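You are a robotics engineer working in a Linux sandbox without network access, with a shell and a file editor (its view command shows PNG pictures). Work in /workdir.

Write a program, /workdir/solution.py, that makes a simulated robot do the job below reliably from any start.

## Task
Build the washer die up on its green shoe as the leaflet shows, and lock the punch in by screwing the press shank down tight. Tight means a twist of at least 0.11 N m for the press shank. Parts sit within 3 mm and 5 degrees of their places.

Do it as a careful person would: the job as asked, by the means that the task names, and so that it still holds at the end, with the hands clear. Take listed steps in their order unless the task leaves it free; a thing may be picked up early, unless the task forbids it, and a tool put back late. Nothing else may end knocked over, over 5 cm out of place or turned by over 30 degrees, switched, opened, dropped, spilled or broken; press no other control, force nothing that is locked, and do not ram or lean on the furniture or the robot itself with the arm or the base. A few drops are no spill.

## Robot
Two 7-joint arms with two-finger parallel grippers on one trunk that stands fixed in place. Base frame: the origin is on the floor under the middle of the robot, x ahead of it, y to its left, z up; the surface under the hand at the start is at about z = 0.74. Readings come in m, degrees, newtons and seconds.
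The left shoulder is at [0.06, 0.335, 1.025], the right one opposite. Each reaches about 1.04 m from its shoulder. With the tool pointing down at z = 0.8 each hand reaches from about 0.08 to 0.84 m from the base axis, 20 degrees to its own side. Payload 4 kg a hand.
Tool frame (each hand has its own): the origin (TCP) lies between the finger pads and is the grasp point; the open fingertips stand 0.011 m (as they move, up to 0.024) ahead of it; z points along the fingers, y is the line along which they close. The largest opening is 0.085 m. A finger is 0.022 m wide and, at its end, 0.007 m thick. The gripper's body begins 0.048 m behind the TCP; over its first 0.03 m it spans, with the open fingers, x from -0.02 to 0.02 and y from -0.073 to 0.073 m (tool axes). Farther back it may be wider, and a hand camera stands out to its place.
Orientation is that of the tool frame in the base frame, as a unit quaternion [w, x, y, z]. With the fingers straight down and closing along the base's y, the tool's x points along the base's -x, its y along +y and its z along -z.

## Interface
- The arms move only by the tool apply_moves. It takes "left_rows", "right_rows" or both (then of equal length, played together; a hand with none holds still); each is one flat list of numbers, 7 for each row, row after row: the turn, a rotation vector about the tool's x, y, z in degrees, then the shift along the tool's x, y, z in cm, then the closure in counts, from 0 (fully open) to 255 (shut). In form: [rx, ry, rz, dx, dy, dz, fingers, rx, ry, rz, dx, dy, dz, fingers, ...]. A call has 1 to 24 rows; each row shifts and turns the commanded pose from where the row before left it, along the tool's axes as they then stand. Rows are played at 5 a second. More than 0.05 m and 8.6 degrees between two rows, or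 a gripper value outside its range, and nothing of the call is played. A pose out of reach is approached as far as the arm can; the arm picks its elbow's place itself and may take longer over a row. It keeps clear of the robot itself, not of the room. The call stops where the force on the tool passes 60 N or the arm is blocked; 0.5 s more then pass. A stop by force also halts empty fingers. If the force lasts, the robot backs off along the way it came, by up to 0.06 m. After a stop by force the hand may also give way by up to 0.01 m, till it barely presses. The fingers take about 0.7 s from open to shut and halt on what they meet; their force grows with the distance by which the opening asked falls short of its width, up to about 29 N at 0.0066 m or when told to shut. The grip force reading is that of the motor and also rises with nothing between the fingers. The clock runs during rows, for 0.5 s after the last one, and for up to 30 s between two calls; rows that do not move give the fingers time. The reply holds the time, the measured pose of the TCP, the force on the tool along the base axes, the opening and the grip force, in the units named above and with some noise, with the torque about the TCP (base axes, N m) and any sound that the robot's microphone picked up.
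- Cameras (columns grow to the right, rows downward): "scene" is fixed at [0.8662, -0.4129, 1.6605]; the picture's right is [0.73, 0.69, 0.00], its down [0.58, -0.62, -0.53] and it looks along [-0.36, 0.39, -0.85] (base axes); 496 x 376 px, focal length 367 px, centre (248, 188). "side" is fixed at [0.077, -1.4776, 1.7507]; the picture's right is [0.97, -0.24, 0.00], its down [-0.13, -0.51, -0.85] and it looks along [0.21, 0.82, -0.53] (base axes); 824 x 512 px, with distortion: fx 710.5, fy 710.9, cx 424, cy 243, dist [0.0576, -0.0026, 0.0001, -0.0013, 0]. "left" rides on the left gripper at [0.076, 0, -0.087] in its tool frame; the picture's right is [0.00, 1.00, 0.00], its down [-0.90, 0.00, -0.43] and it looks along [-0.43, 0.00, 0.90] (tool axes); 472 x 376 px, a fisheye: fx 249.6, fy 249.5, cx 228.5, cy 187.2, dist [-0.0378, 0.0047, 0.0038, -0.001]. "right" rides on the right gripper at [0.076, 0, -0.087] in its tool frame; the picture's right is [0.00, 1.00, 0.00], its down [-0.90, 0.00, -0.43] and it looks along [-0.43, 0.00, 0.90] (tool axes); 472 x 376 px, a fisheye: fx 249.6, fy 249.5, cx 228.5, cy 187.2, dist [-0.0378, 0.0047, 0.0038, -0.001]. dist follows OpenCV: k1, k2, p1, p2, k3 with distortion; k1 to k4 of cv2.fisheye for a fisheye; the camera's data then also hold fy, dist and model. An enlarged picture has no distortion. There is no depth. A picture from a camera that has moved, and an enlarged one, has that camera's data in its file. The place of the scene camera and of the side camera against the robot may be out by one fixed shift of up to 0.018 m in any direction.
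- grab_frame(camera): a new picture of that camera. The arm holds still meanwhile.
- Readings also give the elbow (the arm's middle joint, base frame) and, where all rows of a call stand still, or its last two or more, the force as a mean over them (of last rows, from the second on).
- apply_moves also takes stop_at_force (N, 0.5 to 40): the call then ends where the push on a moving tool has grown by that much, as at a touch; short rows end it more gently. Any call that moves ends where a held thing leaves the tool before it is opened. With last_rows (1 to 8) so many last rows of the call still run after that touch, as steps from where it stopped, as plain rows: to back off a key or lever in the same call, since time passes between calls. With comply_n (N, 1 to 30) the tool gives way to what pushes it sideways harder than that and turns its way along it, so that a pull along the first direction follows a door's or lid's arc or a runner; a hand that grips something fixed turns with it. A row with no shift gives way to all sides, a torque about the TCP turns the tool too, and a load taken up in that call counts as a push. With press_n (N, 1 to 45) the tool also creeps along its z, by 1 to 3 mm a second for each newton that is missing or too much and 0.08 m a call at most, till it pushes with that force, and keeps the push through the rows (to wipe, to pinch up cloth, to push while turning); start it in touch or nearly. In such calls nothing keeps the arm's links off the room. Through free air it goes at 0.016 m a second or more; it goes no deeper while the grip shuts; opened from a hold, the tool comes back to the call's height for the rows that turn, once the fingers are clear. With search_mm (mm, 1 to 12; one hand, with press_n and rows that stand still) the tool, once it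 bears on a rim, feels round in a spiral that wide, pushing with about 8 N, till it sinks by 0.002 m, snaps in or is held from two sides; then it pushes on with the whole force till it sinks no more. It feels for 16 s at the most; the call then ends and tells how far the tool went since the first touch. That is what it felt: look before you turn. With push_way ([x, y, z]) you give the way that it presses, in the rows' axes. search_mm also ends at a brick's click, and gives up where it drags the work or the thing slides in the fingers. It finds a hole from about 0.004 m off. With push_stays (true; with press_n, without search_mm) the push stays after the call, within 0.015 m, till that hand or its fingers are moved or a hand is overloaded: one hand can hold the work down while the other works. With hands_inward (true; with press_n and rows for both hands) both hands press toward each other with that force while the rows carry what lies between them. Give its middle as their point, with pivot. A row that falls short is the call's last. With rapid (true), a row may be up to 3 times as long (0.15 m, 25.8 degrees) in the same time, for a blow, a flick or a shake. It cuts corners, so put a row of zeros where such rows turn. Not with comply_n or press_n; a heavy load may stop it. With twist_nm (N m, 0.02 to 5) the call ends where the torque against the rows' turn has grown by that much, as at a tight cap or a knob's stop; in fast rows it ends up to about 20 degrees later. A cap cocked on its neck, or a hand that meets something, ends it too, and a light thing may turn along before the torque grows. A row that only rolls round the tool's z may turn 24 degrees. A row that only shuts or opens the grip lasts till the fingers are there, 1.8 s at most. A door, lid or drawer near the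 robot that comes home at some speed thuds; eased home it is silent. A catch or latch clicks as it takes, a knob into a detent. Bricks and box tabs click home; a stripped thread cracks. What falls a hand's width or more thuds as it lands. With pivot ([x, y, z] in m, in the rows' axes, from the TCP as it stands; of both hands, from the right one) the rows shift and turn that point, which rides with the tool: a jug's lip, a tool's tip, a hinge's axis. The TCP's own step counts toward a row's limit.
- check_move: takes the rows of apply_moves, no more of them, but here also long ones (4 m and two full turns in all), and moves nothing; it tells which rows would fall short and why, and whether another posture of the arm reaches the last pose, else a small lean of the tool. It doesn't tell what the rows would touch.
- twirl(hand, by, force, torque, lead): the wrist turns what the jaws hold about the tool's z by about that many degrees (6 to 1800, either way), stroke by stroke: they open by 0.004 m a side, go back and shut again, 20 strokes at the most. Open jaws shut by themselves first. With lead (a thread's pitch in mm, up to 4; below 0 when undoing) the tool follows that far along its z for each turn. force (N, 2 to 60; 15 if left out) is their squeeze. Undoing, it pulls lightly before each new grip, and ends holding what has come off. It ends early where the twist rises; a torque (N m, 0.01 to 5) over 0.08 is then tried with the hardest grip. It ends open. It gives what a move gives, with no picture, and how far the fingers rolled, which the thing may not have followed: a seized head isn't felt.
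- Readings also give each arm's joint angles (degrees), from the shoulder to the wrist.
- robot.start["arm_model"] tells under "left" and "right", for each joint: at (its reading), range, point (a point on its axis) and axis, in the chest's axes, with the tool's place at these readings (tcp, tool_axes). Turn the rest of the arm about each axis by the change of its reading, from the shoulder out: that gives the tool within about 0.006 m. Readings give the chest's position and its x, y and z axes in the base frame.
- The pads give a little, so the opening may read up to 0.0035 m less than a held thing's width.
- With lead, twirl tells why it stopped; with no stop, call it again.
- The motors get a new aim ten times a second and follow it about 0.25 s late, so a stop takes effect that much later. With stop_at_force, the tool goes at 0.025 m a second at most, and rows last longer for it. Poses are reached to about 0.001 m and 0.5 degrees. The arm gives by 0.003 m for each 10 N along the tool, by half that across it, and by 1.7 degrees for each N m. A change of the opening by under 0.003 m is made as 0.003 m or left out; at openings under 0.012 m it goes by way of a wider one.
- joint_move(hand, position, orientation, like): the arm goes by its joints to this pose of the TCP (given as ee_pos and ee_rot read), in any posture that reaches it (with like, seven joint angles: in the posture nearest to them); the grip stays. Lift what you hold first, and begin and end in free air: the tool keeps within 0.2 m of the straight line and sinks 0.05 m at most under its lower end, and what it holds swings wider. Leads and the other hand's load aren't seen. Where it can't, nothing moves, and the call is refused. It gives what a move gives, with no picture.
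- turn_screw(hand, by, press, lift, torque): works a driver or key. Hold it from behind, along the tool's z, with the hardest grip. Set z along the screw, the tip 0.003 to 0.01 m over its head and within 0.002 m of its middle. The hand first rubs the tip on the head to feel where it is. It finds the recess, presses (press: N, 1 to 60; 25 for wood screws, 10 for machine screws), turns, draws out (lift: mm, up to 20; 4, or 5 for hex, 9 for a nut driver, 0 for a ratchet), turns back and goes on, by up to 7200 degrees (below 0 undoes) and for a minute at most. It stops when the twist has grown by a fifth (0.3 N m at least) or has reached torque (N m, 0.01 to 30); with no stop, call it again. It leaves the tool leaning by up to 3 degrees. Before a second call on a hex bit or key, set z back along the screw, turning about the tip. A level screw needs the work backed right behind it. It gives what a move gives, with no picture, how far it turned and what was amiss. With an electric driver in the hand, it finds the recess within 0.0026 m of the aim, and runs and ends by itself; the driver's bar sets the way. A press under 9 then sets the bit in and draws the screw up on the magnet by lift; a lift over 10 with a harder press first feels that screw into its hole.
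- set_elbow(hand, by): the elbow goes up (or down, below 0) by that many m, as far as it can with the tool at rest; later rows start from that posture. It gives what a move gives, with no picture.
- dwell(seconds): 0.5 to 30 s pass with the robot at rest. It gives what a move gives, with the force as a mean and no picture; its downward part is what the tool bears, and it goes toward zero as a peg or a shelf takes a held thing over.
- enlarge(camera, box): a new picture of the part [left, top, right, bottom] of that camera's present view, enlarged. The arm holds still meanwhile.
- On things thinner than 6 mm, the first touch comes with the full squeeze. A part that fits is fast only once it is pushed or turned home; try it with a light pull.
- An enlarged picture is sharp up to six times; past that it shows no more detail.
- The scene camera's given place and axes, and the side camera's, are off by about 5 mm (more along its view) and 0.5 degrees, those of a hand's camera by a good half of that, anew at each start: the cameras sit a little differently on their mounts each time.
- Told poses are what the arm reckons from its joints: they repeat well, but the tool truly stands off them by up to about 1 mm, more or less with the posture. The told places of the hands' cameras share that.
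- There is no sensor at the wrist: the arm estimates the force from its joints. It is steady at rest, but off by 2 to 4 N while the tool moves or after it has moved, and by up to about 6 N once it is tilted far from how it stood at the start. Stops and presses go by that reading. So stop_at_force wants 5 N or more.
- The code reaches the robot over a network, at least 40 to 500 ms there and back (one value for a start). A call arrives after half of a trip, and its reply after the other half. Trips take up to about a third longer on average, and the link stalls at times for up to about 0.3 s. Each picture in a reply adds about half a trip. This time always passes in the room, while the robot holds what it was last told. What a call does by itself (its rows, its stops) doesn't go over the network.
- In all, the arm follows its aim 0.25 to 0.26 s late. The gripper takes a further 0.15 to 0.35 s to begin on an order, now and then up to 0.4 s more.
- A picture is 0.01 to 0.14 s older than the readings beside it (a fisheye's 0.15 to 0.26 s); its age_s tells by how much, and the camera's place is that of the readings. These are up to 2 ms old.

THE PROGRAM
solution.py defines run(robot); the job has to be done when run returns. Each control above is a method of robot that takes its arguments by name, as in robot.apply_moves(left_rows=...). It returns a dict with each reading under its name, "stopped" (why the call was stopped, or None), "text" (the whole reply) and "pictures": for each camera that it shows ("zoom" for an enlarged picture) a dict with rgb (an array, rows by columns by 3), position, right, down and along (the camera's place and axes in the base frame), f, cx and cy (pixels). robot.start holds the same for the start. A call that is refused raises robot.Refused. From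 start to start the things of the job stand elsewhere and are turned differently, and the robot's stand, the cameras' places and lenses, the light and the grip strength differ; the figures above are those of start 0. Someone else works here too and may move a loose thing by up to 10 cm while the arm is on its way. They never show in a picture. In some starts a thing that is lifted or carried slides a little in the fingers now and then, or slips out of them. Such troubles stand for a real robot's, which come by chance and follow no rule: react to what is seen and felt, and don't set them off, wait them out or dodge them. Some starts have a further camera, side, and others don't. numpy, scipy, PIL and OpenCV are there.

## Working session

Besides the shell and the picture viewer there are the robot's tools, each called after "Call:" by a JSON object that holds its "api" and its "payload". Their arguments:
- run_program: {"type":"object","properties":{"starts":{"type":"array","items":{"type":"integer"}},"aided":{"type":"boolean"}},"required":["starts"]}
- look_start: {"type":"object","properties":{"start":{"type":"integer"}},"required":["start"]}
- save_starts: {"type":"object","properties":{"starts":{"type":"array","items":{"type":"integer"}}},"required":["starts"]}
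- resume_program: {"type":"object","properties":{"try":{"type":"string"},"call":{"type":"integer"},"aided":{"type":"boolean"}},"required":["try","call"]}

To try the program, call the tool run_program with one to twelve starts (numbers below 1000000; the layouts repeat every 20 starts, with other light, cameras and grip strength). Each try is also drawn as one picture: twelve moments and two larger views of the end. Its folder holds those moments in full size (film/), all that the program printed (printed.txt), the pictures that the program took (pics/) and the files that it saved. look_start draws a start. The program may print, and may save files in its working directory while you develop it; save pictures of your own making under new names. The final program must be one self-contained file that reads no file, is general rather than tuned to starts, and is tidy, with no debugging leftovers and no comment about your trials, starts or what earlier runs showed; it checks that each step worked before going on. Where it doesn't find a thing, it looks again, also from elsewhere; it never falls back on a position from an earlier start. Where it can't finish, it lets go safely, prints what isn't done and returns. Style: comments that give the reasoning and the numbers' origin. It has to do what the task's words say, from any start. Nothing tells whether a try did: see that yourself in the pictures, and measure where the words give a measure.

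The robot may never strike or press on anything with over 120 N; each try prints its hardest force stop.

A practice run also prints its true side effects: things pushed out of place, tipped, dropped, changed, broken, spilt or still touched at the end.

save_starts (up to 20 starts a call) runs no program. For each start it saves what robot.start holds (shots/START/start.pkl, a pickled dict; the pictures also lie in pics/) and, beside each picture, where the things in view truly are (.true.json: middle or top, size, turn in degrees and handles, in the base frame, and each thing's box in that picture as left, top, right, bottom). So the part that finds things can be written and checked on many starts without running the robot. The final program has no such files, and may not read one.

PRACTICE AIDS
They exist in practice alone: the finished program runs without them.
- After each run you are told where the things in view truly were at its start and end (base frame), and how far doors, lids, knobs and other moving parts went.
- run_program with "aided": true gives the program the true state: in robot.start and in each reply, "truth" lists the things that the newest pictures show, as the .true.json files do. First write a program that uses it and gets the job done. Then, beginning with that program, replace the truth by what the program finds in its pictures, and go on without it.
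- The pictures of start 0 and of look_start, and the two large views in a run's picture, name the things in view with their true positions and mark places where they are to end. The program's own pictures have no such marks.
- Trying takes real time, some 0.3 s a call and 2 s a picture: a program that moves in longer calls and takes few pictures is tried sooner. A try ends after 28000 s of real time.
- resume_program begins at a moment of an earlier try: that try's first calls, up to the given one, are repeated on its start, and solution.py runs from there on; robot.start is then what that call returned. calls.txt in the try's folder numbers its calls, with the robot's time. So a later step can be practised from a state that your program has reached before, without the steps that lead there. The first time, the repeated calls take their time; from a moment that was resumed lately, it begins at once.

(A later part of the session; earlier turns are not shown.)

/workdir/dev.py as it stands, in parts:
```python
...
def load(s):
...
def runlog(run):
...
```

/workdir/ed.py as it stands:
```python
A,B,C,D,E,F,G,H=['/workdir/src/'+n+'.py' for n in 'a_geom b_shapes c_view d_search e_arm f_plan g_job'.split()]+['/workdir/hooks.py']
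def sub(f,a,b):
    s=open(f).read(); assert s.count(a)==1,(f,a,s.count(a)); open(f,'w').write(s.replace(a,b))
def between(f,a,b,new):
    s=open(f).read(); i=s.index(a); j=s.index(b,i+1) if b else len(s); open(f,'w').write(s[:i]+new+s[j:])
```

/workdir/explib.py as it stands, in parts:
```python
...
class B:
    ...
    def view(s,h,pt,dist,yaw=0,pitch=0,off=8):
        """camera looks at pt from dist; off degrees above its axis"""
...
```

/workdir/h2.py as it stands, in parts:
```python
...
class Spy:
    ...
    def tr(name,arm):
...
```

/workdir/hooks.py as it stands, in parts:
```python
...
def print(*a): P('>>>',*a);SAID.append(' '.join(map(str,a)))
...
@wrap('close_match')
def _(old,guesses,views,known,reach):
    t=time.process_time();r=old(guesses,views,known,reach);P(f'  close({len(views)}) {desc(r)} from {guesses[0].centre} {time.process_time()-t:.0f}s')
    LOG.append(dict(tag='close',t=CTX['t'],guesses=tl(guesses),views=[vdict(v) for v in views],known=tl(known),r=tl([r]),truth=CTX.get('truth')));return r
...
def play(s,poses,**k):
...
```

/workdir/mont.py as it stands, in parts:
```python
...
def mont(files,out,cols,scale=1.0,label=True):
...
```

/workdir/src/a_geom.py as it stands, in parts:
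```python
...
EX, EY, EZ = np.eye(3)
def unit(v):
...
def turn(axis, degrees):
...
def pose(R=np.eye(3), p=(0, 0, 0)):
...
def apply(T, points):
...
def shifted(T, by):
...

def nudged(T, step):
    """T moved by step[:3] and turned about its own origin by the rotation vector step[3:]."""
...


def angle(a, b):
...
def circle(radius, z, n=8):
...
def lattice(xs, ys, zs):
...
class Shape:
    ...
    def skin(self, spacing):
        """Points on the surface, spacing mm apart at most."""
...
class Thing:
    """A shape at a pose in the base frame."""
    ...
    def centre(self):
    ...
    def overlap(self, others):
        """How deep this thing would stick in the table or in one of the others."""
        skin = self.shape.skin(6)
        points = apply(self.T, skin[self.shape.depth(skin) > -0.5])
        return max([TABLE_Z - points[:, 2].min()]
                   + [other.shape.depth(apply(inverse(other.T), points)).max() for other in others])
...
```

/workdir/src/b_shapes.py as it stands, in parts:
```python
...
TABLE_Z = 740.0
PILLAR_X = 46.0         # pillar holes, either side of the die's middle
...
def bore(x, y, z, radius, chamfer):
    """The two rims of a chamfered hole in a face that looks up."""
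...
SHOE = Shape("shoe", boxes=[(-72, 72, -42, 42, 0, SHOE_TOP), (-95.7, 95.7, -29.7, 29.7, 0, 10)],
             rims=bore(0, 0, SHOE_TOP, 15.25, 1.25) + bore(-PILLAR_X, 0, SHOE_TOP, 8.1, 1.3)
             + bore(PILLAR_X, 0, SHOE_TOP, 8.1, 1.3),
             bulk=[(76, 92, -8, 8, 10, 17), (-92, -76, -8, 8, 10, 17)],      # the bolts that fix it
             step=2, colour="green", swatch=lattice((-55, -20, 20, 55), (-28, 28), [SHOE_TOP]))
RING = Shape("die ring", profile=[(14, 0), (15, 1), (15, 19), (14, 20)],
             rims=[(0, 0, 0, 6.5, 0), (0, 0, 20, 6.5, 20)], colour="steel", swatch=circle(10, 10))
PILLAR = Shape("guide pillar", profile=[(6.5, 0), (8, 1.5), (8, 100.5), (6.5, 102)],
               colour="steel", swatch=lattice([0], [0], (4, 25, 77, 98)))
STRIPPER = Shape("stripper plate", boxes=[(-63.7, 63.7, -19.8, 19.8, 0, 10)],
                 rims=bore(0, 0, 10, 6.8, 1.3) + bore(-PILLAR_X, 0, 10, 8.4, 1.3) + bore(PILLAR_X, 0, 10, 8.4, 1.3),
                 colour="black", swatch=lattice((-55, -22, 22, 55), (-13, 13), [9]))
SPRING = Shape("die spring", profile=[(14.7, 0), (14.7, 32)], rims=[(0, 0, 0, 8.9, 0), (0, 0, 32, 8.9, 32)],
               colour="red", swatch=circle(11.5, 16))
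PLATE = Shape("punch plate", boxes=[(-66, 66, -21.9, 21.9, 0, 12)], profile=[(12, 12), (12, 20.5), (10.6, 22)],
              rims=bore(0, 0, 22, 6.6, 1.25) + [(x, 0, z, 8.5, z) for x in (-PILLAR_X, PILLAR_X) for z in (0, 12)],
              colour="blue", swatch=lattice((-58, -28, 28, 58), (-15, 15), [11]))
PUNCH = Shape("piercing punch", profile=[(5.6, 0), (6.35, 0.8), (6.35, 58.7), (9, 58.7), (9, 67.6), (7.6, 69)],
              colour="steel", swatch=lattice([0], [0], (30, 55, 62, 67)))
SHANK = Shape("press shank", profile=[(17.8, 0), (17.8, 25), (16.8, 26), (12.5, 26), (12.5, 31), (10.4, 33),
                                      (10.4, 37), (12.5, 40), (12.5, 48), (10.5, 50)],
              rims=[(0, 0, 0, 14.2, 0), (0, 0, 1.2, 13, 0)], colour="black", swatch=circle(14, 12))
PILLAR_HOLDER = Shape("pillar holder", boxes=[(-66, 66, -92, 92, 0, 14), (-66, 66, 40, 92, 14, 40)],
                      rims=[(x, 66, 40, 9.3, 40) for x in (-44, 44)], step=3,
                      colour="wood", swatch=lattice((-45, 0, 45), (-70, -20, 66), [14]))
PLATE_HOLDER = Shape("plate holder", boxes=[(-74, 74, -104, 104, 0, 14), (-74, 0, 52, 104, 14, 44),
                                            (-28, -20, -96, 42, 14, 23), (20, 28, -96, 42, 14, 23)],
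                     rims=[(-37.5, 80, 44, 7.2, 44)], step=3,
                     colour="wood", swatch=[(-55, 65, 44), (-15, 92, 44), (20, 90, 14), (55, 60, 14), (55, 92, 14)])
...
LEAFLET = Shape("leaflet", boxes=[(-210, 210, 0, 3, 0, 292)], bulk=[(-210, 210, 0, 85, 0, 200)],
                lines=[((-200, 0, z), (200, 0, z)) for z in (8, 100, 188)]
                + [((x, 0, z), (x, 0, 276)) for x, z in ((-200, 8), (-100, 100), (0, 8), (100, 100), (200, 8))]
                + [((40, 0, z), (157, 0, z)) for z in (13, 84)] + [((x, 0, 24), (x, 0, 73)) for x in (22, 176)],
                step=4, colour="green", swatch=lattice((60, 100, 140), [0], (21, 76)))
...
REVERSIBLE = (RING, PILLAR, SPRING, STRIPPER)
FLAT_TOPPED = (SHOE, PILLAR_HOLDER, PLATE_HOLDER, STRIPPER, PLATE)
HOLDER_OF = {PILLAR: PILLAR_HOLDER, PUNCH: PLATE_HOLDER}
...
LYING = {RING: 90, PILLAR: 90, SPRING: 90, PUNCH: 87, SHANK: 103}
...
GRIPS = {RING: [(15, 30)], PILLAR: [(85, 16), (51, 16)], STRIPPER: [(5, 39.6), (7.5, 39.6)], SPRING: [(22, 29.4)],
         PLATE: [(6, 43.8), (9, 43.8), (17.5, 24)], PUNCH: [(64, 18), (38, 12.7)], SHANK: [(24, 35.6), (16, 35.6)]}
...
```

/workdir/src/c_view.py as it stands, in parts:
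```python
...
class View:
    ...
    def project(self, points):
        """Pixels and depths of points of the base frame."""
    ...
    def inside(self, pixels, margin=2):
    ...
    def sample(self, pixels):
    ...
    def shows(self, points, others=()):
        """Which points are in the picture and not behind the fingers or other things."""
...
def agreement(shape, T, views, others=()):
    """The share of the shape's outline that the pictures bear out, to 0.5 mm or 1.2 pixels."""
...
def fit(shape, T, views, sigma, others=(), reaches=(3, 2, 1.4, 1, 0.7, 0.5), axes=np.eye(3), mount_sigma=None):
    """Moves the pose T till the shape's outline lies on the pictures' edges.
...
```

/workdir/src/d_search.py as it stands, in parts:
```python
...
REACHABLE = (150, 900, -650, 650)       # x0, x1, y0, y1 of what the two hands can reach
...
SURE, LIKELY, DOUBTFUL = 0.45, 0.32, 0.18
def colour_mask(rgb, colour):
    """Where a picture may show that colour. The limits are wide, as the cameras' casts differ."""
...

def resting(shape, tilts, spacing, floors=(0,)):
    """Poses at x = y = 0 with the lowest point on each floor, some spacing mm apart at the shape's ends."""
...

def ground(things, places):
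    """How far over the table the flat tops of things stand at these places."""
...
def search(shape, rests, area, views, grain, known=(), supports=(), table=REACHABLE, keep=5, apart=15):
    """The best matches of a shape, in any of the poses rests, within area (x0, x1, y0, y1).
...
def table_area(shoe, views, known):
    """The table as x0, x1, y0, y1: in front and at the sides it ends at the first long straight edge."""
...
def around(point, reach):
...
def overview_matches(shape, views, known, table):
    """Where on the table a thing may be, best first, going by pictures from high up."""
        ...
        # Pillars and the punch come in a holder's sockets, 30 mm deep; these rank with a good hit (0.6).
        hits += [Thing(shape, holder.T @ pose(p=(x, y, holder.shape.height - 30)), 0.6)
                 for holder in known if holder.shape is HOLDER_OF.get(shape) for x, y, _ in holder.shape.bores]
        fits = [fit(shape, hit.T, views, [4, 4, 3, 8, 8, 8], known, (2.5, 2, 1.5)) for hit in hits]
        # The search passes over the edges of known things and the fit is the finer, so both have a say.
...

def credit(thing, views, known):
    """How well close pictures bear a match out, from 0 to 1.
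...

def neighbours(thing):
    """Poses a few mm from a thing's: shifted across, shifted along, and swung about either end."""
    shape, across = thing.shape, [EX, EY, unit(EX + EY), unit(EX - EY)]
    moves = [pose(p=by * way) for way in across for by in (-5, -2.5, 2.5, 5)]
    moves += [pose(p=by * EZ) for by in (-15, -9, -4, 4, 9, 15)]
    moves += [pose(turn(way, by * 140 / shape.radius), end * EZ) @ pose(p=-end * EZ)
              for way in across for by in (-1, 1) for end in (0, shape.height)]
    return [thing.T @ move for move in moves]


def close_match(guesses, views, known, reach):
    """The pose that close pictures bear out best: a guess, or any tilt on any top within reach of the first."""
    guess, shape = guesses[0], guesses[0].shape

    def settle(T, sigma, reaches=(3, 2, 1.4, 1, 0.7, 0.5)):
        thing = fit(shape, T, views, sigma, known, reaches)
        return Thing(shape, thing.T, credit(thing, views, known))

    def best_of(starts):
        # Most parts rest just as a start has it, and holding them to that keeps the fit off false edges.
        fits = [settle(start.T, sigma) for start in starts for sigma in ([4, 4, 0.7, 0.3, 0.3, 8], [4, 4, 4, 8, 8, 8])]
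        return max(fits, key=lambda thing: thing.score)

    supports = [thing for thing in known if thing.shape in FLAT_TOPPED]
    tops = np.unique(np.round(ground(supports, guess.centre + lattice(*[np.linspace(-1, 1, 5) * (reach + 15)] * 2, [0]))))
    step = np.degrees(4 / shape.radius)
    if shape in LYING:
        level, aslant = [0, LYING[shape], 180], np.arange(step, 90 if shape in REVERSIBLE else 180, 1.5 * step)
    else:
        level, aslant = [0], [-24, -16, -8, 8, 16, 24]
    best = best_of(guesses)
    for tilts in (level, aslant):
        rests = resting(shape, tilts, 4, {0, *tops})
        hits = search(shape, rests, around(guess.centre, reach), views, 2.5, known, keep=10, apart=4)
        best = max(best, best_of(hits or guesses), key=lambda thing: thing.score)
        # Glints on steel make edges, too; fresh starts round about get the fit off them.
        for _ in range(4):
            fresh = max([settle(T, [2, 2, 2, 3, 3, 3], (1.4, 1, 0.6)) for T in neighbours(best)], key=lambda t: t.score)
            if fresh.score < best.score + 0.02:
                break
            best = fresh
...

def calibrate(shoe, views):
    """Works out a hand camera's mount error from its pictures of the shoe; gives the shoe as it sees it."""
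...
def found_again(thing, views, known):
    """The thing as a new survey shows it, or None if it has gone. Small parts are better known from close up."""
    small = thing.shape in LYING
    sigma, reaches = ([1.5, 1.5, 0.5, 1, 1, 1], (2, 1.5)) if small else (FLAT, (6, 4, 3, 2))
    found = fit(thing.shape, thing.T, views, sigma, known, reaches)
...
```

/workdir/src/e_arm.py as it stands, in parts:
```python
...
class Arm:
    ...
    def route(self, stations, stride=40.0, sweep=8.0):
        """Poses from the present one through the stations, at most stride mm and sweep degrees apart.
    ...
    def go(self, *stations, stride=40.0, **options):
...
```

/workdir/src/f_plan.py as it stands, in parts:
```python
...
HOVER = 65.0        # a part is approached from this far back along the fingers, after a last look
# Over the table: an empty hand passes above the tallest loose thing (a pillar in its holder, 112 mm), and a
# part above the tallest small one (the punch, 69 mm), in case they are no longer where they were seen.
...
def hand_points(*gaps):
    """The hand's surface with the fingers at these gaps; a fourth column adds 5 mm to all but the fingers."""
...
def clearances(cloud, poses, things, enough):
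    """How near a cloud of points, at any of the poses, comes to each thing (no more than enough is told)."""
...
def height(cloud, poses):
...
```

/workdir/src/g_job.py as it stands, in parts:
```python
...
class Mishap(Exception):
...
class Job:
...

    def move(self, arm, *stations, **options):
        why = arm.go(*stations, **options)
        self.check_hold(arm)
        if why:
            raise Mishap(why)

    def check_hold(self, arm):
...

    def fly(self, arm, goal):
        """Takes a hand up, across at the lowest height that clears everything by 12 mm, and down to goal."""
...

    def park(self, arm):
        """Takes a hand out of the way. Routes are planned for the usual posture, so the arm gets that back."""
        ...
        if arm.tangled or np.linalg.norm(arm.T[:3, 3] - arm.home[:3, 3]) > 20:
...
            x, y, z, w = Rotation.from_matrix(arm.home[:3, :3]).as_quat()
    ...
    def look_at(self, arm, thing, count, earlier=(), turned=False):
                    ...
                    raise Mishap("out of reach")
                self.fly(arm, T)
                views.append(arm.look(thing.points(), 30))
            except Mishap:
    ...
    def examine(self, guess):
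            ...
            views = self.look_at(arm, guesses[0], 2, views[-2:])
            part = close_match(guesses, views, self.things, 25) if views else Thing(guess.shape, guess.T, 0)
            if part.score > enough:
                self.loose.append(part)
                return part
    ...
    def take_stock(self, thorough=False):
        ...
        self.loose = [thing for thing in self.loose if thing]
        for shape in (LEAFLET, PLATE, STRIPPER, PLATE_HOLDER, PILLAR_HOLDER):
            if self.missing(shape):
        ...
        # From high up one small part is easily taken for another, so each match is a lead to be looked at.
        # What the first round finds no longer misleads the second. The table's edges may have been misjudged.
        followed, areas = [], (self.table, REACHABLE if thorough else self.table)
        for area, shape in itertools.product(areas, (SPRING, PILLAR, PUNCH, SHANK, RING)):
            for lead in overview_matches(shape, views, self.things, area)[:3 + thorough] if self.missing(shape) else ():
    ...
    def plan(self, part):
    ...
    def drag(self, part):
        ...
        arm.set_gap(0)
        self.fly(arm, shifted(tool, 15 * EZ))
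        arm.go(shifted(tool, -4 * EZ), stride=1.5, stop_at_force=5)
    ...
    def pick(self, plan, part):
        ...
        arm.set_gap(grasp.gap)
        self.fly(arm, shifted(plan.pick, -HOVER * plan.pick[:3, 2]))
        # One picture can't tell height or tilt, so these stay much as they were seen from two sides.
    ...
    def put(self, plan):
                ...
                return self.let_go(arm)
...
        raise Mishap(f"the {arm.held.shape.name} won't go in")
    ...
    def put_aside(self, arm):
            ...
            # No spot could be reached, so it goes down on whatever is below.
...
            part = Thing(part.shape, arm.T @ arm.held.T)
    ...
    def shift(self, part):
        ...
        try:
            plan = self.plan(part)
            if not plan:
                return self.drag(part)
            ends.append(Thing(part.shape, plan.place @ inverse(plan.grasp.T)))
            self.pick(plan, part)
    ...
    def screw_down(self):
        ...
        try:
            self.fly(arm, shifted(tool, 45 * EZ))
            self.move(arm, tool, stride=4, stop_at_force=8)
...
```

View /workdir/v/m.png

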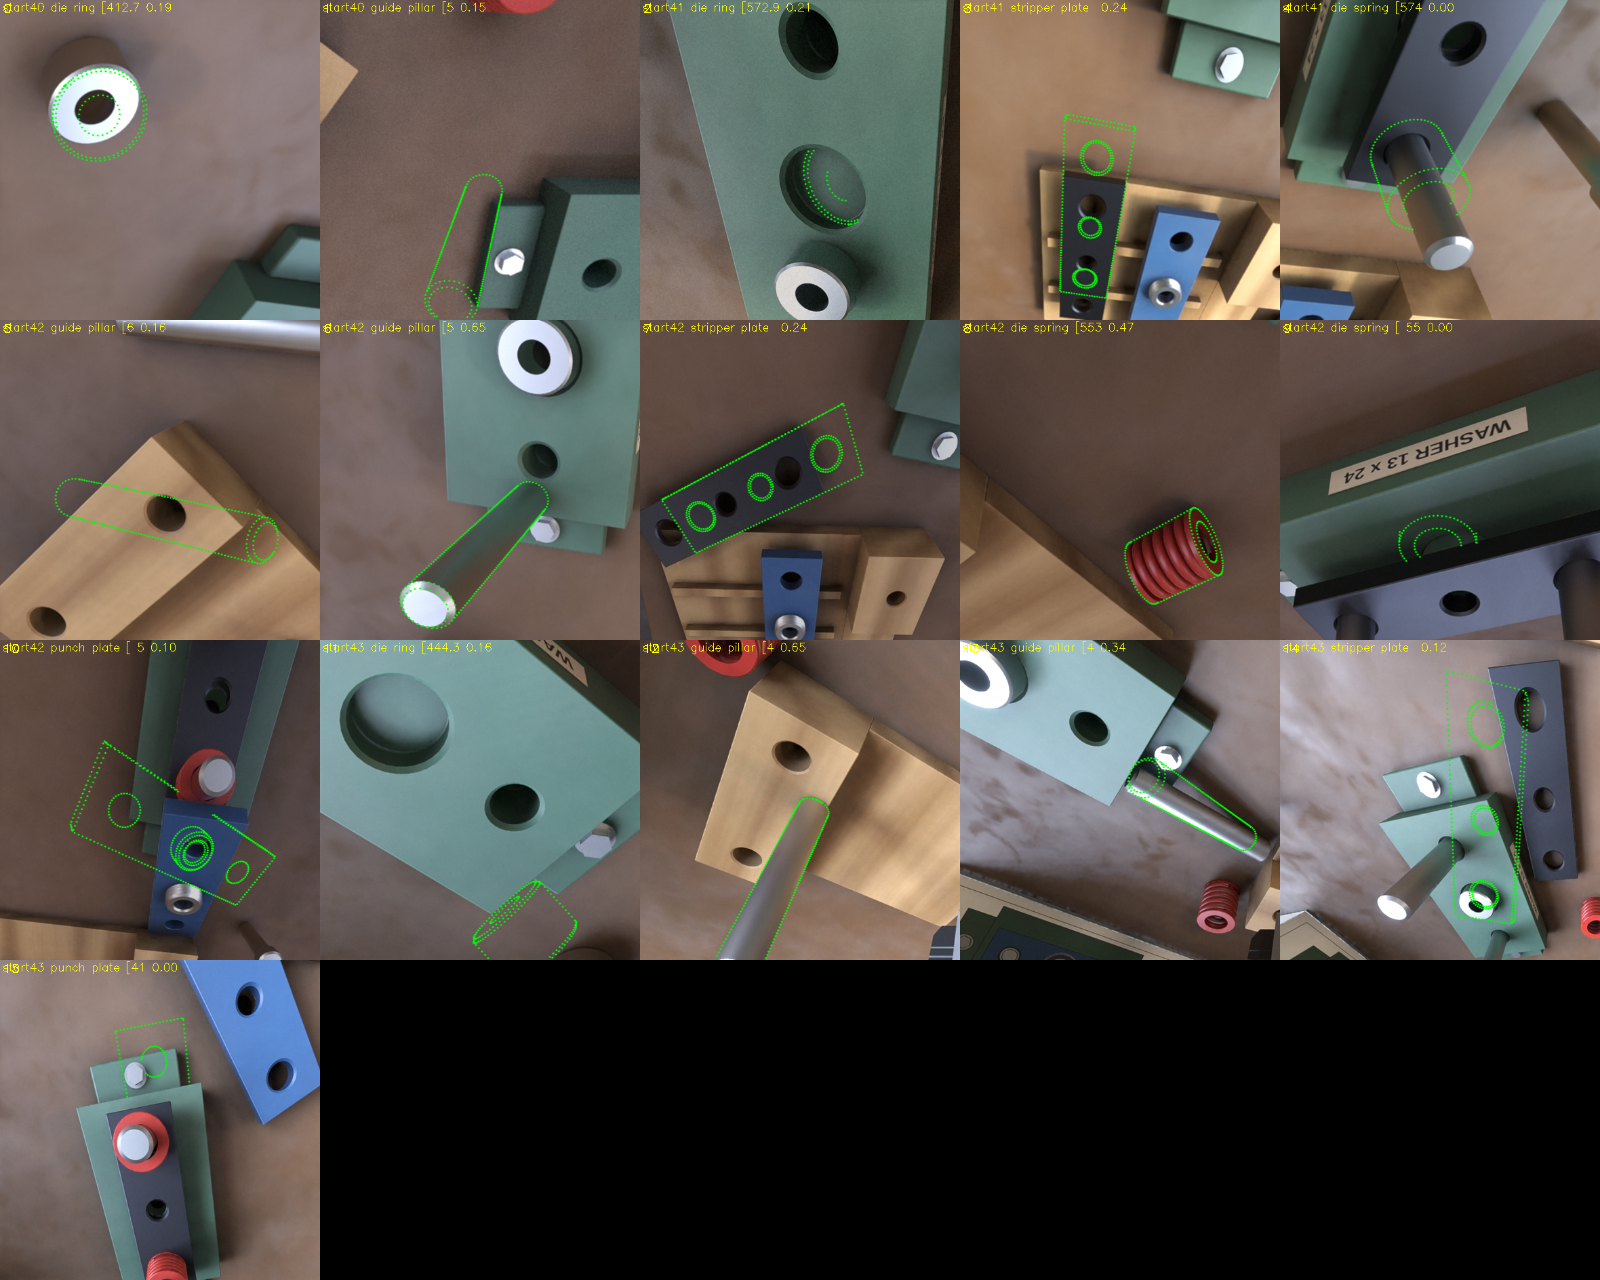

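```bash
cd /workdir && sed -n '/ 425.9\] SURVEY/,$p' runs/023_start40/log.txt | cut -c1-200 | head -24; python3 - <<'EOF'
import pickle,glob,numpy as np
for run in ['021_start15','021_start13','023_start40','023_start44']:
    L=pickle.load(open(f'runs/{run}/log.pkl','rb'))
    for name in {'021_start15':['press shank'],'021_start13':['die spring'],'023_start40':['die ring'],'023_start44':['die spring']}[run]:
        out=[];last=None
        for l in L:
            c=sorted(tuple(t['centre']) for t in l.get('truth') or [] if t['name']==name)
            if c: out.append((round(l['t']),l['tag'],c))
        seen=set()
        print(run,name)
        for i,(t,tag,c) in enumerate(out):
            for x in c:
                if x not in seen:
                    seen.add(x); tl=max(tt for tt,_,cc in out if x in cc); print('   ',x,t,'..',tl)
                    
EOF
grep -B3 "no longer" runs/021_start15/log.txt runs/023_start44/log.txt | cut -c1-200
```

```text
[ 425.9] SURVEY
[ 469.3]  overview guide pillar: [662. 231. 801.] 0.52 [612. 158. 801.] 0.33 [ 398. -208.  764.] 0.32 2s
[ 482.5]   close(2) guide pillar at [661.7 231.7 800.7] tilt 0.2 score 0.53 err [-0.3 -0.3 -0.3] true tilt 0 from [661.5 230.9 801. ] 2s
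[ 482.5] PLAN none guide pillar at [661.9 231.  801. ] tilt 0.1 score 0.57 err [-0.1 -1.  -0. ] true tilt 0
[ 482.5] DRAG None 0s
[ 482.5] >>> Trying again: there is no way to take hold of the guide pillar.
[ 524.4]   close(2) guide pillar at [661.6 231.3 801. ] tilt 0.1 score 0.55 err [-0.4 -0.7  0. ] true tilt 0 from [661.9 231.  801. ] 2s
[ 524.4] PLAN none guide pillar at [661.6 231.3 801. ] tilt 0.1 score 0.55 err [-0.4 -0.7  0. ] true tilt 0
[ 524.4] DRAG None 0s
[ 524.4] >>> Trying again: there is no way to take hold of the guide pillar.
[ 565.7]   close(2) guide pillar at [661.4 231.5 801. ] tilt 0.2 score 0.58 err [-0.6 -0.5 -0. ] true tilt 0 from [661.6 231.3 801. ] 2s
[ 565.7] PLAN none guide pillar at [661.4 231.5 801. ] tilt 0.2 score 0.58 err [-0.6 -0.5 -0. ] true tilt 0
[ 565.7] DRAG None 0s
[ 565.7] >>> Trying again: there is no way to take hold of the guide pillar.
[ 606.7]   close(2) guide pillar at [661.6 231.8 800.7] tilt 0.2 score 0.60 err [-0.4 -0.2 -0.3] true tilt 0 from [661.4 231.5 801. ] 2s
[ 606.7] PLAN none guide pillar at [661.7 231.7 800.7] tilt 0.2 score 0.53 err [-0.3 -0.3 -0.3] true tilt 0
[ 606.7] DRAG None 0s
[ 606.7] >>> Trying again: there is no way to take hold of the guide pillar.
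[ 647.7]   close(2) guide pillar at [661.5 231.7 800.9] tilt 0.1 score 0.60 err [-0.5 -0.3 -0.1] true tilt 0 from [661.7 231.7 800.7] 2s
[ 647.7] PLAN none guide pillar at [661.5 231.7 800.9] tilt 0.1 score 0.60 err [-0.5 -0.3 -0.1] true tilt 0
[ 647.7] DRAG None 0s
[ 647.7] >>> Trying again: there is no way to take hold of the guide pillar.
[ 688.6]   close(2) guide pillar at [661.3 231.4 800.9] tilt 0.1 score 0.60 err [-0.7 -0.6 -0.1] true tilt 0 from [661.5 231.7 800.9] 2s
[ 688.6] PLAN none guide pillar at [661.3 231.4 800.9] tilt 0.1 score 0.60 err [-0.7 -0.6 -0.1] true tilt 0
021_start15 press shank
    (0.646, -0.401, 0.758) 155 .. 677
    (0.602, -0.464, 0.789) 691 .. 691
    (0.602, -0.463, 0.765) 706 .. 706
    (0.644, -0.424, 0.765) 715 .. 790
    (0.526, -0.05, 0.901) 803 .. 803
    (0.525, -0.05, 0.862) 819 .. 819
    (0.525, -0.05, 0.858) 914 .. 914
    (0.525, -0.05, 0.856) 975 .. 975
021_start13 die spring
    (0.262, 0.044, 0.756) 167 .. 500
    (0.589, 0.087, 0.756) 167 .. 557
    (0.426, -0.096, 0.888) 514 .. 514
    (0.425, -0.095, 0.803) 542 .. 736
    (0.513, 0.115, 0.756) 574 .. 669
    (0.428, -0.005, 0.887) 685 .. 685
    (0.425, -0.003, 0.803) 712 .. 736
    (0.425, -0.004, 0.803) 759 .. 1023
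    (0.426, -0.095, 0.803) 759 .. 1215
    (0.427, -0.003, 0.803) 1132 .. 1132
    (0.426, -0.003, 0.803) 1215 .. 1215
023_start40 die ring
    (0.392, 0.186, 0.75) 136 .. 238
    (0.367, 0.112, 0.75) 256 .. 324
    (0.383, 0.095, 0.75) 341 .. 367
    (0.524, -0.05, 0.801) 379 .. 379
    (0.525, -0.05, 0.767) 394 .. 853
023_start44 die spring
    (0.644, -0.026, 0.756) 150 .. 623
    (0.686, 0.215, 0.756) 150 .. 661
    (0.526, -0.048, 0.888) 636 .. 636
    (0.525, -0.045, 0.803) 661 .. 1832
    (0.687, 0.152, 0.756) 674 .. 762
    (0.744, 0.106, 0.756) 786 .. 864
    (0.668, 0.01, 0.755) 887 .. 973
    (0.541, 0.365, 0.782) 988 .. 988
    (0.54, 0.366, 0.756) 1012 .. 1020
    (0.544, 0.275, 0.756) 1038 .. 1048
    (0.531, 0.142, 0.796) 1072 .. 1107
    (0.526, 0.047, 0.888) 1119 .. 1119
    (0.524, 0.045, 0.803) 1264 .. 1292
    (0.525, 0.045, 0.803) 1319 .. 1832
    (0.525, -0.046, 0.803) 1914 .. 1914
    (0.526, 0.046, 0.803) 1914 .. 1914
runs/021_start15/log.txt-[ 706.2] PLAN press shank right final=True pitch 0 w 35.6 cost 0.0 pick [ 602.1 -462.4  777.4] lean 0 [565.  53. -36.] place [525.6 -49.4 873.8] lean 0 [571.  62. -59.] 0s
runs/021_start15/log.txt-[ 714.8]   hover d [ 0.2  0.  -0. ] press shank at [ 602.2 -462.4  765.6] tilt 0.2 score 0.01 err [-41.8 -38.4   0.6] true tilt 0
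runs/021_start15/log.txt-[ 714.8]   picked gap 52.0 joints [-20.  46. -12.  78.  10.  58.  49.]
runs/021_start15/log.txt:[ 714.8] >>> Trying again: the press shank is no longer where it was.
--
runs/023_start44/log.txt-[ 667.7] PLAN die spring left final=True pitch 0 w 29.4 cost 0.0 pick [685.6 215.  775.6] lean 1 [640.  63.  59.] place [525.   45.9 822.4] lean 0 [559.  56. -26.] 0s
runs/023_start44/log.txt-[ 674.1]   hover d [-0.7 -0.2 -0. ] die spring at [685.  214.5 756.2] tilt 0.9 score 0.01 err [-2.  62.5  0.2] true tilt 0
runs/023_start44/log.txt-[ 674.1]   picked gap 45.9 joints [ -4.  59. -36.  57.  31.  71.  56.]
runs/023_start44/log.txt:[ 674.1] >>> Trying again: the die spring is no longer where it was.
```

```bash
cd /workdir && python3 - <<'EOF'
from ed import *
# duplicates
sub(A,'''        """How deep this thing would stick in the table or in one of the others."""
''','''        """How deep this thing would stick in the table or in one of the others."""
        if any(other.shape is self.shape and np.linalg.norm(other.centre - self.centre) < 10 for other in others):
            return self.shape.radius
''')
sub(D,'''        hits += [Thing(shape, holder.T @ pose(p=(x, y, holder.shape.height - 30)), 0.6)
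                 for holder in known if holder.shape is HOLDER_OF.get(shape) for x, y, _ in holder.shape.bores]
''','''        sockets = [Thing(shape, holder.T @ pose(p=(x, y, holder.shape.height - 30)), 0.6)
                   for holder in known if holder.shape is HOLDER_OF.get(shape) for x, y, _ in holder.shape.bores]
        hits += [hit for hit in sockets if hit.overlap(known) < 7]
''')
# plates any way up
sub(B,"rims=bore(0, 0, 22, 6.6, 1.25) + [(x, 0, z, 8.5, z) for x in (-PILLAR_X, PILLAR_X) for z in (0, 12)],",
 "rims=bore(0, 0, 22, 6.6, 1.25) + [(0, 0, 0, 6.6, 0)]\n              + [(x, 0, z, 8.5, z) for x in (-PILLAR_X, PILLAR_X) for z in (0, 12)],")
sub(B,"+ bore(PILLAR_X, 0, 10, 8.4, 1.3),\n","+ bore(PILLAR_X, 0, 10, 8.4, 1.3),\n")
between(D,"def resting(","def ground(",'''def resting(shape, tilts, spacing, floors=(0,), rolls=(0,)):
    """Poses at x = y = 0 with the lowest point on each floor, some spacing mm apart at the shape's ends."""
    rests = []
    for tilt, roll in itertools.product(tilts, rolls):
        lever = shape.radius * (abs(np.sin(np.radians(tilt))) if shape in LYING else 1)
        span = 180 if shape in (SHOE, STRIPPER, PLATE) or (shape in REVERSIBLE and tilt == 90) else 360
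        for yaw in np.linspace(0, span, max(1, int(np.radians(span) * lever / spacing)), endpoint=False):
            R = turn(EZ, yaw) @ turn(EY, tilt) @ turn(EX, roll)
            middle = R @ shape.middle
            rests += [pose(R, [-middle[0], -middle[1], TABLE_Z + floor - (shape.points @ R[2]).min()])
                      for floor in floors]
    return rests


''')
between(D,"def neighbours(","def calibrate(",'''def neighbours(thing):
    """Poses a few mm from a thing's: shifted across, shifted along, swung about either end; a plate turned over."""
    shape, across = thing.shape, [EX, EY, unit(EX + EY), unit(EX - EY)]
    moves = [pose(p=by * way) for way in across for by in (-5, -2.5, 2.5, 5)]
    moves += [pose(p=by * EZ) for by in (-15, -9, -4, 4, 9, 15)]
    moves += [pose(turn(way, by * 140 / shape.radius), end * EZ) @ pose(p=-end * EZ)
              for way in across for by in (-1, 1) for end in (0, shape.height)]
    moves += [pose(turn(EY, 180), box[2, 1] * EZ) for box in shape.boxes]
    return [thing.T @ move for move in moves]


def close_match(guesses, views, known):
    """The pose that close pictures bear out best: a guess, or any tilt on any top round about the first."""
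    guess, shape = guesses[0], guesses[0].shape

    def settle(T, sigma, reaches):
        thing = fit(shape, T, views, sigma, known, reaches)
        return Thing(shape, thing.T, credit(thing, views, known))

    def best_of(starts, grain):
        # Most parts rest just as a start has it, and holding them to that keeps the fit off false edges.
        reaches = [reach for reach in (6, 4, 3, 2, 1.4, 1, 0.7, 0.5) if reach <= 1.2 * grain]
        fits = [settle(start.T, sigma, reaches)
                for start in starts for sigma in ([4, 4, 0.7, 0.3, 0.3, 8], [4, 4, 4, 8, 8, 8])]
        return max(fits, key=lambda thing: thing.score)

    reach, supports = max(25, 0.6 * shape.radius), [thing for thing in known if thing.shape in FLAT_TOPPED]
    tops = ground(supports, guess.centre + lattice(*[np.linspace(-1, 1, 5) * (reach + 15)] * 2, [0]))
    # First the level poses, then those aslant: tilts, rolls, and the search's grain in mm.
    if shape in LYING:
        step = np.degrees(4 / shape.radius)
        rounds = [([0, LYING[shape], 180], [0], 2.5),
                  (np.arange(step, 90 if shape in REVERSIBLE else 180, 1.5 * step), [0], 2.5)]
    else:
        rounds = [([0] + [174, 186] * (shape is PLATE), [0], 2.5),      # upside down it rocks on its boss
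                  (range(-80, 91, 10), np.arange(0, 180 if shape in REVERSIBLE else 360, 22.5), 5)]
    best = best_of(guesses, 2.5)
    for tilts, rolls, grain in rounds:
        rests = resting(shape, tilts, 1.6 * grain, {0, *tops.round()}, rolls)
        hits = search(shape, rests, around(guess.centre, reach), views, grain, known, keep=10, apart=1.6 * grain)
        best = max(best, best_of(hits or guesses, grain), key=lambda thing: thing.score)
        # Glints on steel make edges, too; fresh starts round about get the fit off them.
        for _ in range(4):
            fresh = max([settle(T, [2, 2, 2, 3, 3, 3], (1.4, 1, 0.6)) for T in neighbours(best)], key=lambda t: t.score)
            if fresh.score < best.score + 0.02:
                break
            best = fresh
        if best.score > SURE + 0.05:
            break
    return best


''')
sub(G,"close_match(guesses, views, self.things, 25)","close_match(guesses, views, self.things)")
sub(H,"def _(old,guesses,views,known,reach):\n    t=time.process_time();r=old(guesses,views,known,reach)","def _(old,guesses,views,known):\n    t=time.process_time();r=old(guesses,views,known)")
EOF
cat t18.py; cat > t23.py <<'EOF'
from dev import *
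# plate matches on logged views
for run in sys.argv[1:]:
    for l in runlog(run):
        if l['tag']=='close' and l['guesses'][0].shape in (PLATE,STRIPPER):
            S=l['guesses'][0].shape;tr=[t for t in l['truth'] or [] if t['name']==S.name]
            t0=time.process_time();r=close_match(l['guesses'],l['views'],l['known'])
            print(run,round(l['t']),S.name,len(l['views']),'old %.2f new %.2f'%(l['r'][0].score,r.score),'tilt %.0f'%angle(r.axis,EZ),tr and (tr[0]['tilt'],(r.centre-np.array(tr[0]['centre'])*1000).round(),(l['guesses'][0].centre-np.array(tr[0]['centre'])*1000).round()),'%.0fs'%(time.process_time()-t0),flush=True)
EOF
(OMP_NUM_THREADS=1 python3 t23.py 023_start41 023_start42 023_start45 > v/a.txt & OMP_NUM_THREADS=1 python3 t23.py 023_start43 023_start44 > v/b.txt; wait); cat v/a.txt v/b.txt
```

```text
from dev import *
import collections
mode=sys.argv[1]
for run in sys.argv[2:]:
  L=runlog(run)
  for i,l in enumerate(L):
    if l['tag']!='close': continue
    g=l['guesses'];old=l['r'][0]
    def err(r):
        c=[t for t in l['truth'] if t['name']==r.shape.name]
        if not c: return 999,0
        t=min(c,key=lambda t:np.linalg.norm(np.array(t['centre'])*1000-r.centre)); tl=angle(r.axis,EZ)
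        return np.linalg.norm(r.centre-np.array(t['centre'])*1000), min(abs(tl-t['tilt']),abs(180-tl-t['tilt']) if r.shape in REVERSIBLE else 999)
    if mode=='false':
        if i%3: continue
        out=[]
        for S in (RING,PILLAR,SPRING,PUNCH,SHANK):
            if S is old.shape: continue
            T=shifted(resting(S,[0],999)[0],old.centre*[1,1,0]); r=close_match([Thing(S,T)],l['views'],l['known'],25)
            out.append(f"{S.name[-6:]} {r.score:.2f}{'*' if err(r)[0]<5 else ''}")
        print(run,round(l['t']),old.shape.name,'|',' '.join(out),flush=True);continue
    if mode=='hard' and err(old)[0]<2.6 and err(old)[1]<2: continue
    t0=time.process_time();r=close_match(g,l['views'],l['known'],25)
    print(run,round(l['t']),r.shape.name,len(l['views']),'old %.2f err %.1f/%.1f'%(old.score,*err(old)),'new %.2f err %.1f/%.1f'%(r.score,*err(r)),'ov %.1f'%r.overlap(l['known']),'%.0fs'%(time.process_time()-t0),flush=True)
023_start41 559 stripper plate 2 old 0.24 new 0.46 tilt 177 (0, array([-2., 26.,  1.]), array([ 14.,  54., -23.])) 14s
023_start41 578 stripper plate 4 old 0.57 new 0.63 tilt 180 (0, array([-1.,  0.,  0.]), array([-2., 31.,  0.])) 13s
023_start41 635 stripper plate 2 old 0.55 new 0.62 tilt 178 (0, array([-1.,  0., -0.]), array([-2.,  0.,  0.])) 4s
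023_start42 859 stripper plate 2 old 0.24 new 0.50 tilt 168 (12, array([ 7.,  4., -1.]), array([ 48.,   2., -10.])) 6s
023_start42 878 stripper plate 4 old 0.57 new 0.61 tilt 168 (12, array([ 0., -0., -1.]), array([22., 14., -3.])) 11s
023_start42 936 stripper plate 2 old 0.53 new 0.57 tilt 179 (0, array([-1.,  1.,  1.]), array([-0.,  0.,  0.])) 4s
023_start42 1245 punch plate 2 old 0.10 new 0.13 tilt 126 (39, array([13., 26.,  5.]), array([-26.,  43., -39.])) 12s
023_start45 464 stripper plate 2 old 0.12 new 0.55 tilt 169 (11, array([-1., -1., -1.]), array([ 32.,  14., -11.])) 7s
023_start45 545 stripper plate 2 old 0.56 new 0.62 tilt 169 (11, array([-1., -1.,  0.]), array([  2.,   0., -13.])) 17s
023_start45 604 stripper plate 2 old 0.58 new 0.65 tilt 180 (0, array([-1., -0.,  0.]), array([-1., -0.,  0.])) 5s
023_start45 748 punch plate 2 old 0.17 new 0.56 tilt 11 (11, array([-1., -1., -1.]), array([ 13.,  44., -14.])) 7s
023_start45 847 punch plate 2 old 0.59 new 0.59 tilt 0 (0, array([ 0., -1., -1.]), array([ 0., -0.,  0.])) 4s
023_start45 895 punch plate 2 old 0.51 new 0.58 tilt 180 (0, array([-0., -0., -9.]), array([-1., -0.,  0.])) 5s
023_start43 813 stripper plate 2 old 0.12 new 0.18 tilt 61 (0, array([43.,  4., 57.]), array([54., 23.,  0.])) 10s
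023_start43 894 stripper plate 2 old 0.59 new 0.63 tilt 180 (0, array([-0., -0., -0.]), array([-7.,  1.,  1.])) 5s
023_start43 945 stripper plate 2 old 0.56 new 0.56 tilt 0 (0, array([-1., -0.,  0.]), array([-1., -0.,  0.])) 4s
023_start43 1088 punch plate 2 old 0.00 new 0.24 tilt 113 (174, array([ 21.,  39., 105.]), array([66., 63., -1.])) 14s
023_start43 1178 punch plate 2 old 0.42 new 0.63 tilt 176 (180, array([ 0., -0.,  1.]), array([-0.,  1., 10.])) 6s
023_start43 1196 punch plate 4 old 0.40 new 0.60 tilt 180 (180, array([-0., -1.,  0.]), array([-0., -0., 11.])) 10s
023_start44 502 stripper plate 2 old 0.05 new 0.05 tilt 2 (0, array([135.,  57.,  53.]), array([135.,  56.,  37.])) 8s
023_start44 609 stripper plate 2 old 0.57 new 0.63 tilt 180 (0, array([-0., -0.,  1.]), array([-0., -0.,  0.])) 4s
023_start44 1181 punch plate 2 old 0.19 new 0.67 tilt 12 [] 7s
023_start44 1203 punch plate 4 old 0.62 new 0.62 tilt 12 [] 34s
023_start44 1264 punch plate 2 old 0.55 new 0.64 tilt 177 (0, array([  0.,  -0., -10.]), array([ 1., -0.,  0.])) 6s
```

```bash
cd /workdir && python3 - <<'EOF'
from ed import *
between(D,"def credit(","def neighbours(",'''def coloured(thing, points, views, others):
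    """The share of some points of a thing that show in its colour; None if they are all out of sight."""
    points = apply(thing.T, points)
    colours = np.vstack([view.sample(view.project(points)[0])[view.shows(points, others)] for view in views])
    return colour_mask(colours, thing.shape.colour).mean() if len(colours) else None


def credit(thing, views, known):
    """How well close pictures bear a match out, from 0 to 1.

    A false match often suits one picture, so two at least have to agree. It may also have
    the wrong colour, or stick in something else whose edges it has borrowed.
    """
    shape = thing.shape
    marks = [agreement(shape, thing.T, [view], known) for view in views if view.shows(thing.points(), known).sum() > 60]
    marks += [0.2] * (2 - len(marks))
    shares = [coloured(thing, shape.swatch, views, known)]
    if shape is PLATE:
        # Its outline is much alike either way up, but round the hole it is bare steel above and blue below.
        above, below = (coloured(thing, circle(9.5, z), views, known + [thing]) for z in (shape.height, 0))
        shares += [None if above is None else (1 - above) ** 2, None if below is None else below ** 2]
    colour = min([1] + [share / 0.4 for share in shares if share is not None])
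    return np.prod(marks) ** (1 / len(marks)) * colour * np.clip((7 - thing.overlap(known)) / 4, 0, 1)


''')
between(G,"    def fly(","    def park(",'''    def fly(self, arm, goal, *more):
        """Takes a hand up, across and down to goal, 15 mm clear of the known things and of any more."""
        cloud, things, least = hand_points(round(arm.gap)), self.things + list(more), EMPTY_HEIGHT
        path = np.array(arm.route([goal], 20 if arm.held else 35, 6))
        heights = path[:, 2, 3].copy()
        if arm.held:
            # A part goes low, so that it doesn't bounce far if it slips; and 5 mm wider, as it may slide.
            part = apply(arm.held.T, arm.held.shape.skin(8))
            cloud = np.vstack([cloud, np.c_[part, np.full(len(part), 5)]])
            least, heights[1:-1] = LOADED_HEIGHT, 0
        ends = heights[[0, -1]]
        for k, T in enumerate(path):
            lowest = max(heights[k], T[2, 3] + least - height(cloud, T))
            clear = (z for z in np.arange(lowest, lowest + 300, 10)
                     if clearances(cloud, [at_height(T, z)], things, 15).min() >= 15)
            heights[k] = next(clear, np.nan)
        if np.isnan(heights).any():
            raise Mishap("there is no clear way")
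        # No dips on the way, and each climb is over a step early, as the arm cuts corners.
        heights = np.minimum(np.maximum.accumulate(heights), np.maximum.accumulate(heights[::-1])[::-1])
        steps = np.arange(len(path))
        heights = (heights - 25 * np.maximum(np.abs(steps - steps[:, None]) - 1, 0)).max(1)
        up, down = (np.linspace(end, z, int(np.ceil((z - end) / 25)) + 1)[:-1] for end, z in zip(ends, heights[[0, -1]]))
        self.follow(arm, [at_height(path[0], z) for z in up] + list(map(at_height, path, heights))
                    + [at_height(goal, z) for z in down[::-1]])

''')
sub(G,'''    def move(self, arm, *stations, **options):
        why = arm.go(*stations, **options)
        self.check_hold(arm)
        if why:
            raise Mishap(why)
''','''    def follow(self, arm, poses, **options):
        why = arm.play(poses, **options)
        self.check_hold(arm)
        if why:
            raise Mishap(why)

    def move(self, arm, *stations, stride, **options):
        self.follow(arm, arm.route(stations, stride), **options)
''')
sub(A,"def nudged(",'''def at_height(T, z):
    return shifted(T, (z - T[2, 3]) * EZ)


def nudged(''')
between(F,"# Over the table: an empty","Grasp =",'''# Over the table. An empty hand passes above a pillar in its holder (112 mm), wherever that may be by now.
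EMPTY_HEIGHT, LOADED_HEIGHT = 125.0, 30.0

''')
sub(G,"arm.go(shifted(arm.T, max(0, arm.home[2, 3] - arm.T[2, 3]) * EZ))","arm.go(at_height(arm.T, max(arm.home[2, 3], arm.T[2, 3])))")
sub(G,"self.move(arm, shifted(arm.T, (tool[2, 3] + depth + 25 - arm.T[2, 3]) * EZ), stride=4)","self.move(arm, at_height(arm.T, tool[2, 3] + depth + 25), stride=4)")
sub(G,"arm.go(shifted(arm.T, (TABLE_Z - arm.T[2, 3]) * EZ), stride=2, stop_at_force=6)","arm.go(at_height(arm.T, TABLE_Z), stride=2, stop_at_force=6)")
sub(G,"                self.fly(arm, T)\n","                self.fly(arm, T, thing)\n")
sub(G,"self.fly(arm, shifted(plan.pick, -HOVER * plan.pick[:3, 2]))","self.fly(arm, shifted(plan.pick, -HOVER * plan.pick[:3, 2]), part)")
sub(G,"self.fly(arm, shifted(tool, 15 * EZ))","self.fly(arm, shifted(tool, 20 * EZ), part)")
sub(G,"self.fly(arm, shifted(tool, 45 * EZ))","self.fly(arm, shifted(tool, 55 * EZ), shank)")
sub(G,'''            if part.score > enough:
''','''            # A match far off the guess may be half out of the pictures.
            if part.score > enough and (len(views) > 2 or np.linalg.norm(part.centre - guess.centre) < 25):
''')
between(G,"        for shape in (LEAFLET, PLATE, STRIPPER, PLATE_HOLDER, PILLAR_HOLDER):","        # What the first round",'''        kept = list(self.loose)
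        for shape in (LEAFLET, PLATE, STRIPPER, PLATE_HOLDER, PILLAR_HOLDER):      # the plates hide part of a holder
            if self.missing(shape):
                self.loose += [m for m in overview_matches(shape, views, self.things, self.table)[:1] if m.score > 0.25]
        self.table = table_area(self.shoe, views, self.things)
        self.loose = [thing for thing in self.loose if thing in kept or thing.shape not in (PLATE, STRIPPER)]
        # From high up a part's kind, height and tilt are easily mistaken, so each match is a lead to be looked at.
''')
sub(G,"(SPRING, PILLAR, PUNCH, SHANK, RING)):","(PLATE, STRIPPER, SPRING, PILLAR, PUNCH, SHANK, RING)):")
sub(G,'''        if shape in LYING:
            lying = (frames @ resting(shape, [LYING[shape]], 999)[0])''','''        if shape is not STRIPPER:       # the punch plate is stood on end, halfway to being turned over
            lying = (frames @ resting(shape, [LYING.get(shape, 90)], 999)[0])''')
sub(G,'''            plan = self.plan(part)
            if not plan:
                return self.drag(part)
''','''            plan = self.plan(part)
            if not plan:
                return self.drag(part)
''')
sub(D,'''    small = thing.shape in LYING
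''','''    small = thing.shape in GRIPS
''')
sub(D,"Small parts are better known from close up.","The parts are better known from close up.")
EOF
sed -i "s/l\['known'\],25)/l['known'])/" t18.py
(OMP_NUM_THREADS=1 python3 t23.py 023_start41 023_start42 023_start45 021_start12 021_start13 021_start14 021_start15 > v/a.txt & OMP_NUM_THREADS=1 python3 t23.py 023_start43 023_start44 021_start16 021_start17 021_start18 021_start19 > v/b.txt; wait); grep -h "punch plate" v/a.txt v/b.txt; python3 - <<'EOF'
import os;os.chdir('/workdir')
from dev import *
for run,t in (('023_start42',1245),('023_start43',1087)):
    l=[l for l in runlog(run) if l['tag']=='survey' and l['t']>t][0]
    print([(m.centre.round(),round(m.score,2)) for m in overview_matches(PLATE,l['views'],l['known'],REACHABLE)])
EOF
```

```text
023_start42 1245 punch plate 2 old 0.10 new 0.12 tilt 126 (39, array([13., 26.,  5.]), array([-26.,  43., -39.])) 13s
023_start45 748 punch plate 2 old 0.17 new 0.56 tilt 11 (11, array([-1., -1., -1.]), array([ 13.,  44., -14.])) 8s
023_start45 847 punch plate 2 old 0.59 new 0.59 tilt 0 (0, array([ 0., -1., -1.]), array([ 0., -0.,  0.])) 5s
023_start45 895 punch plate 2 old 0.51 new 0.51 tilt 1 (0, array([-0., -0.,  1.]), array([-1., -0.,  0.])) 4s
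021_start12 653 punch plate 2 old 0.58 new 0.58 tilt 1 (0, array([-0., -0.,  0.]), array([0., 0., 0.])) 4s
021_start13 759 punch plate 2 old 0.57 new 0.57 tilt 0 (0, array([ 0., -2., -0.]), array([-1., -1.,  0.])) 4s
021_start14 612 punch plate 2 old 0.57 new 0.57 tilt 0 (0, array([-1., -0., -0.]), array([-1., -1.,  0.])) 3s
021_start15 616 punch plate 2 old 0.54 new 0.54 tilt 3 (0, array([1., 0., 1.]), array([1., 1., 0.])) 4s
023_start43 1088 punch plate 2 old 0.00 new 0.32 tilt 76 (174, array([ 24.,  32., 104.]), array([66., 63., -1.])) 18s
023_start43 1178 punch plate 2 old 0.42 new 0.18 tilt 80 (180, array([ 20., -26.,   3.]), array([-0.,  1., 10.])) 14s
023_start43 1196 punch plate 4 old 0.40 new 0.58 tilt 178 (180, array([-0., -0.,  1.]), array([-0., -0., 11.])) 11s
023_start44 1181 punch plate 2 old 0.19 new 0.67 tilt 12 [] 8s
023_start44 1203 punch plate 4 old 0.62 new 0.62 tilt 12 [] 37s
023_start44 1264 punch plate 2 old 0.55 new 0.55 tilt 2 (0, array([ 0., -0.,  0.]), array([ 1., -0.,  0.])) 5s
021_start16 564 punch plate 2 old 0.61 new 0.61 tilt 0 (0, array([ 1., -0., -0.]), array([1., 0., 0.])) 4s
021_start17 608 punch plate 2 old 0.56 new 0.56 tilt 0 (0, array([0., 0., 0.]), array([-0.,  0.,  0.])) 3s
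021_start18 603 punch plate 2 old 0.52 new 0.52 tilt 2 (0, array([-0.,  1.,  0.]), array([-1.,  1.,  0.])) 4s
021_start19 723 punch plate 2 old 0.54 new 0.54 tilt 0 (0, array([0., 0., 0.]), array([-1.,  0.,  0.])) 5s
[]
[(array([ 351., -158.,  755.]), np.float64(0.45)), (array([ 543., -622.,  774.]), np.float64(0.25)), (array([ 635., -630.,  751.]), np.float64(0.23)), (array([ 564., -630.,  751.]), np.float64(0.23))]
```

```bash
cd /workdir && python3 - <<'EOF'
from dev import *
ims=[]
l=[l for l in runlog('023_start42') if l['tag']=='survey' and l['t']>1245][0]
for v in l['views']:
    u=v.project(np.array([580,-212,790.]))[0]
    if v.inside(u,20):
        m=colour_mask(v.smooth,'blue');x,y=u.astype(int);sl=np.s_[max(0,y-110):y+110,max(0,x-110):x+110]
        ims+=[cv2.resize(v.rgb[...,::-1][sl],(320,320)),cv2.resize(np.dstack([m*255]*3).astype(np.uint8)[sl],(320,320))];print(v.smooth[y+8,x])
l=[l for l in runlog('023_start43') if l['tag']=='close' and 1170<l['t']<1180][0]
for v in l['views']:
    m=colour_mask(v.smooth,'blue');ims+=[cv2.resize(v.rgb[...,::-1],(320,320)),cv2.resize(np.dstack([m*255]*3).astype(np.uint8),(320,320))]
mont(ims,'v/m.png',4,1)
EOF
```

```text
[104.63 101.76 107.66]
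```

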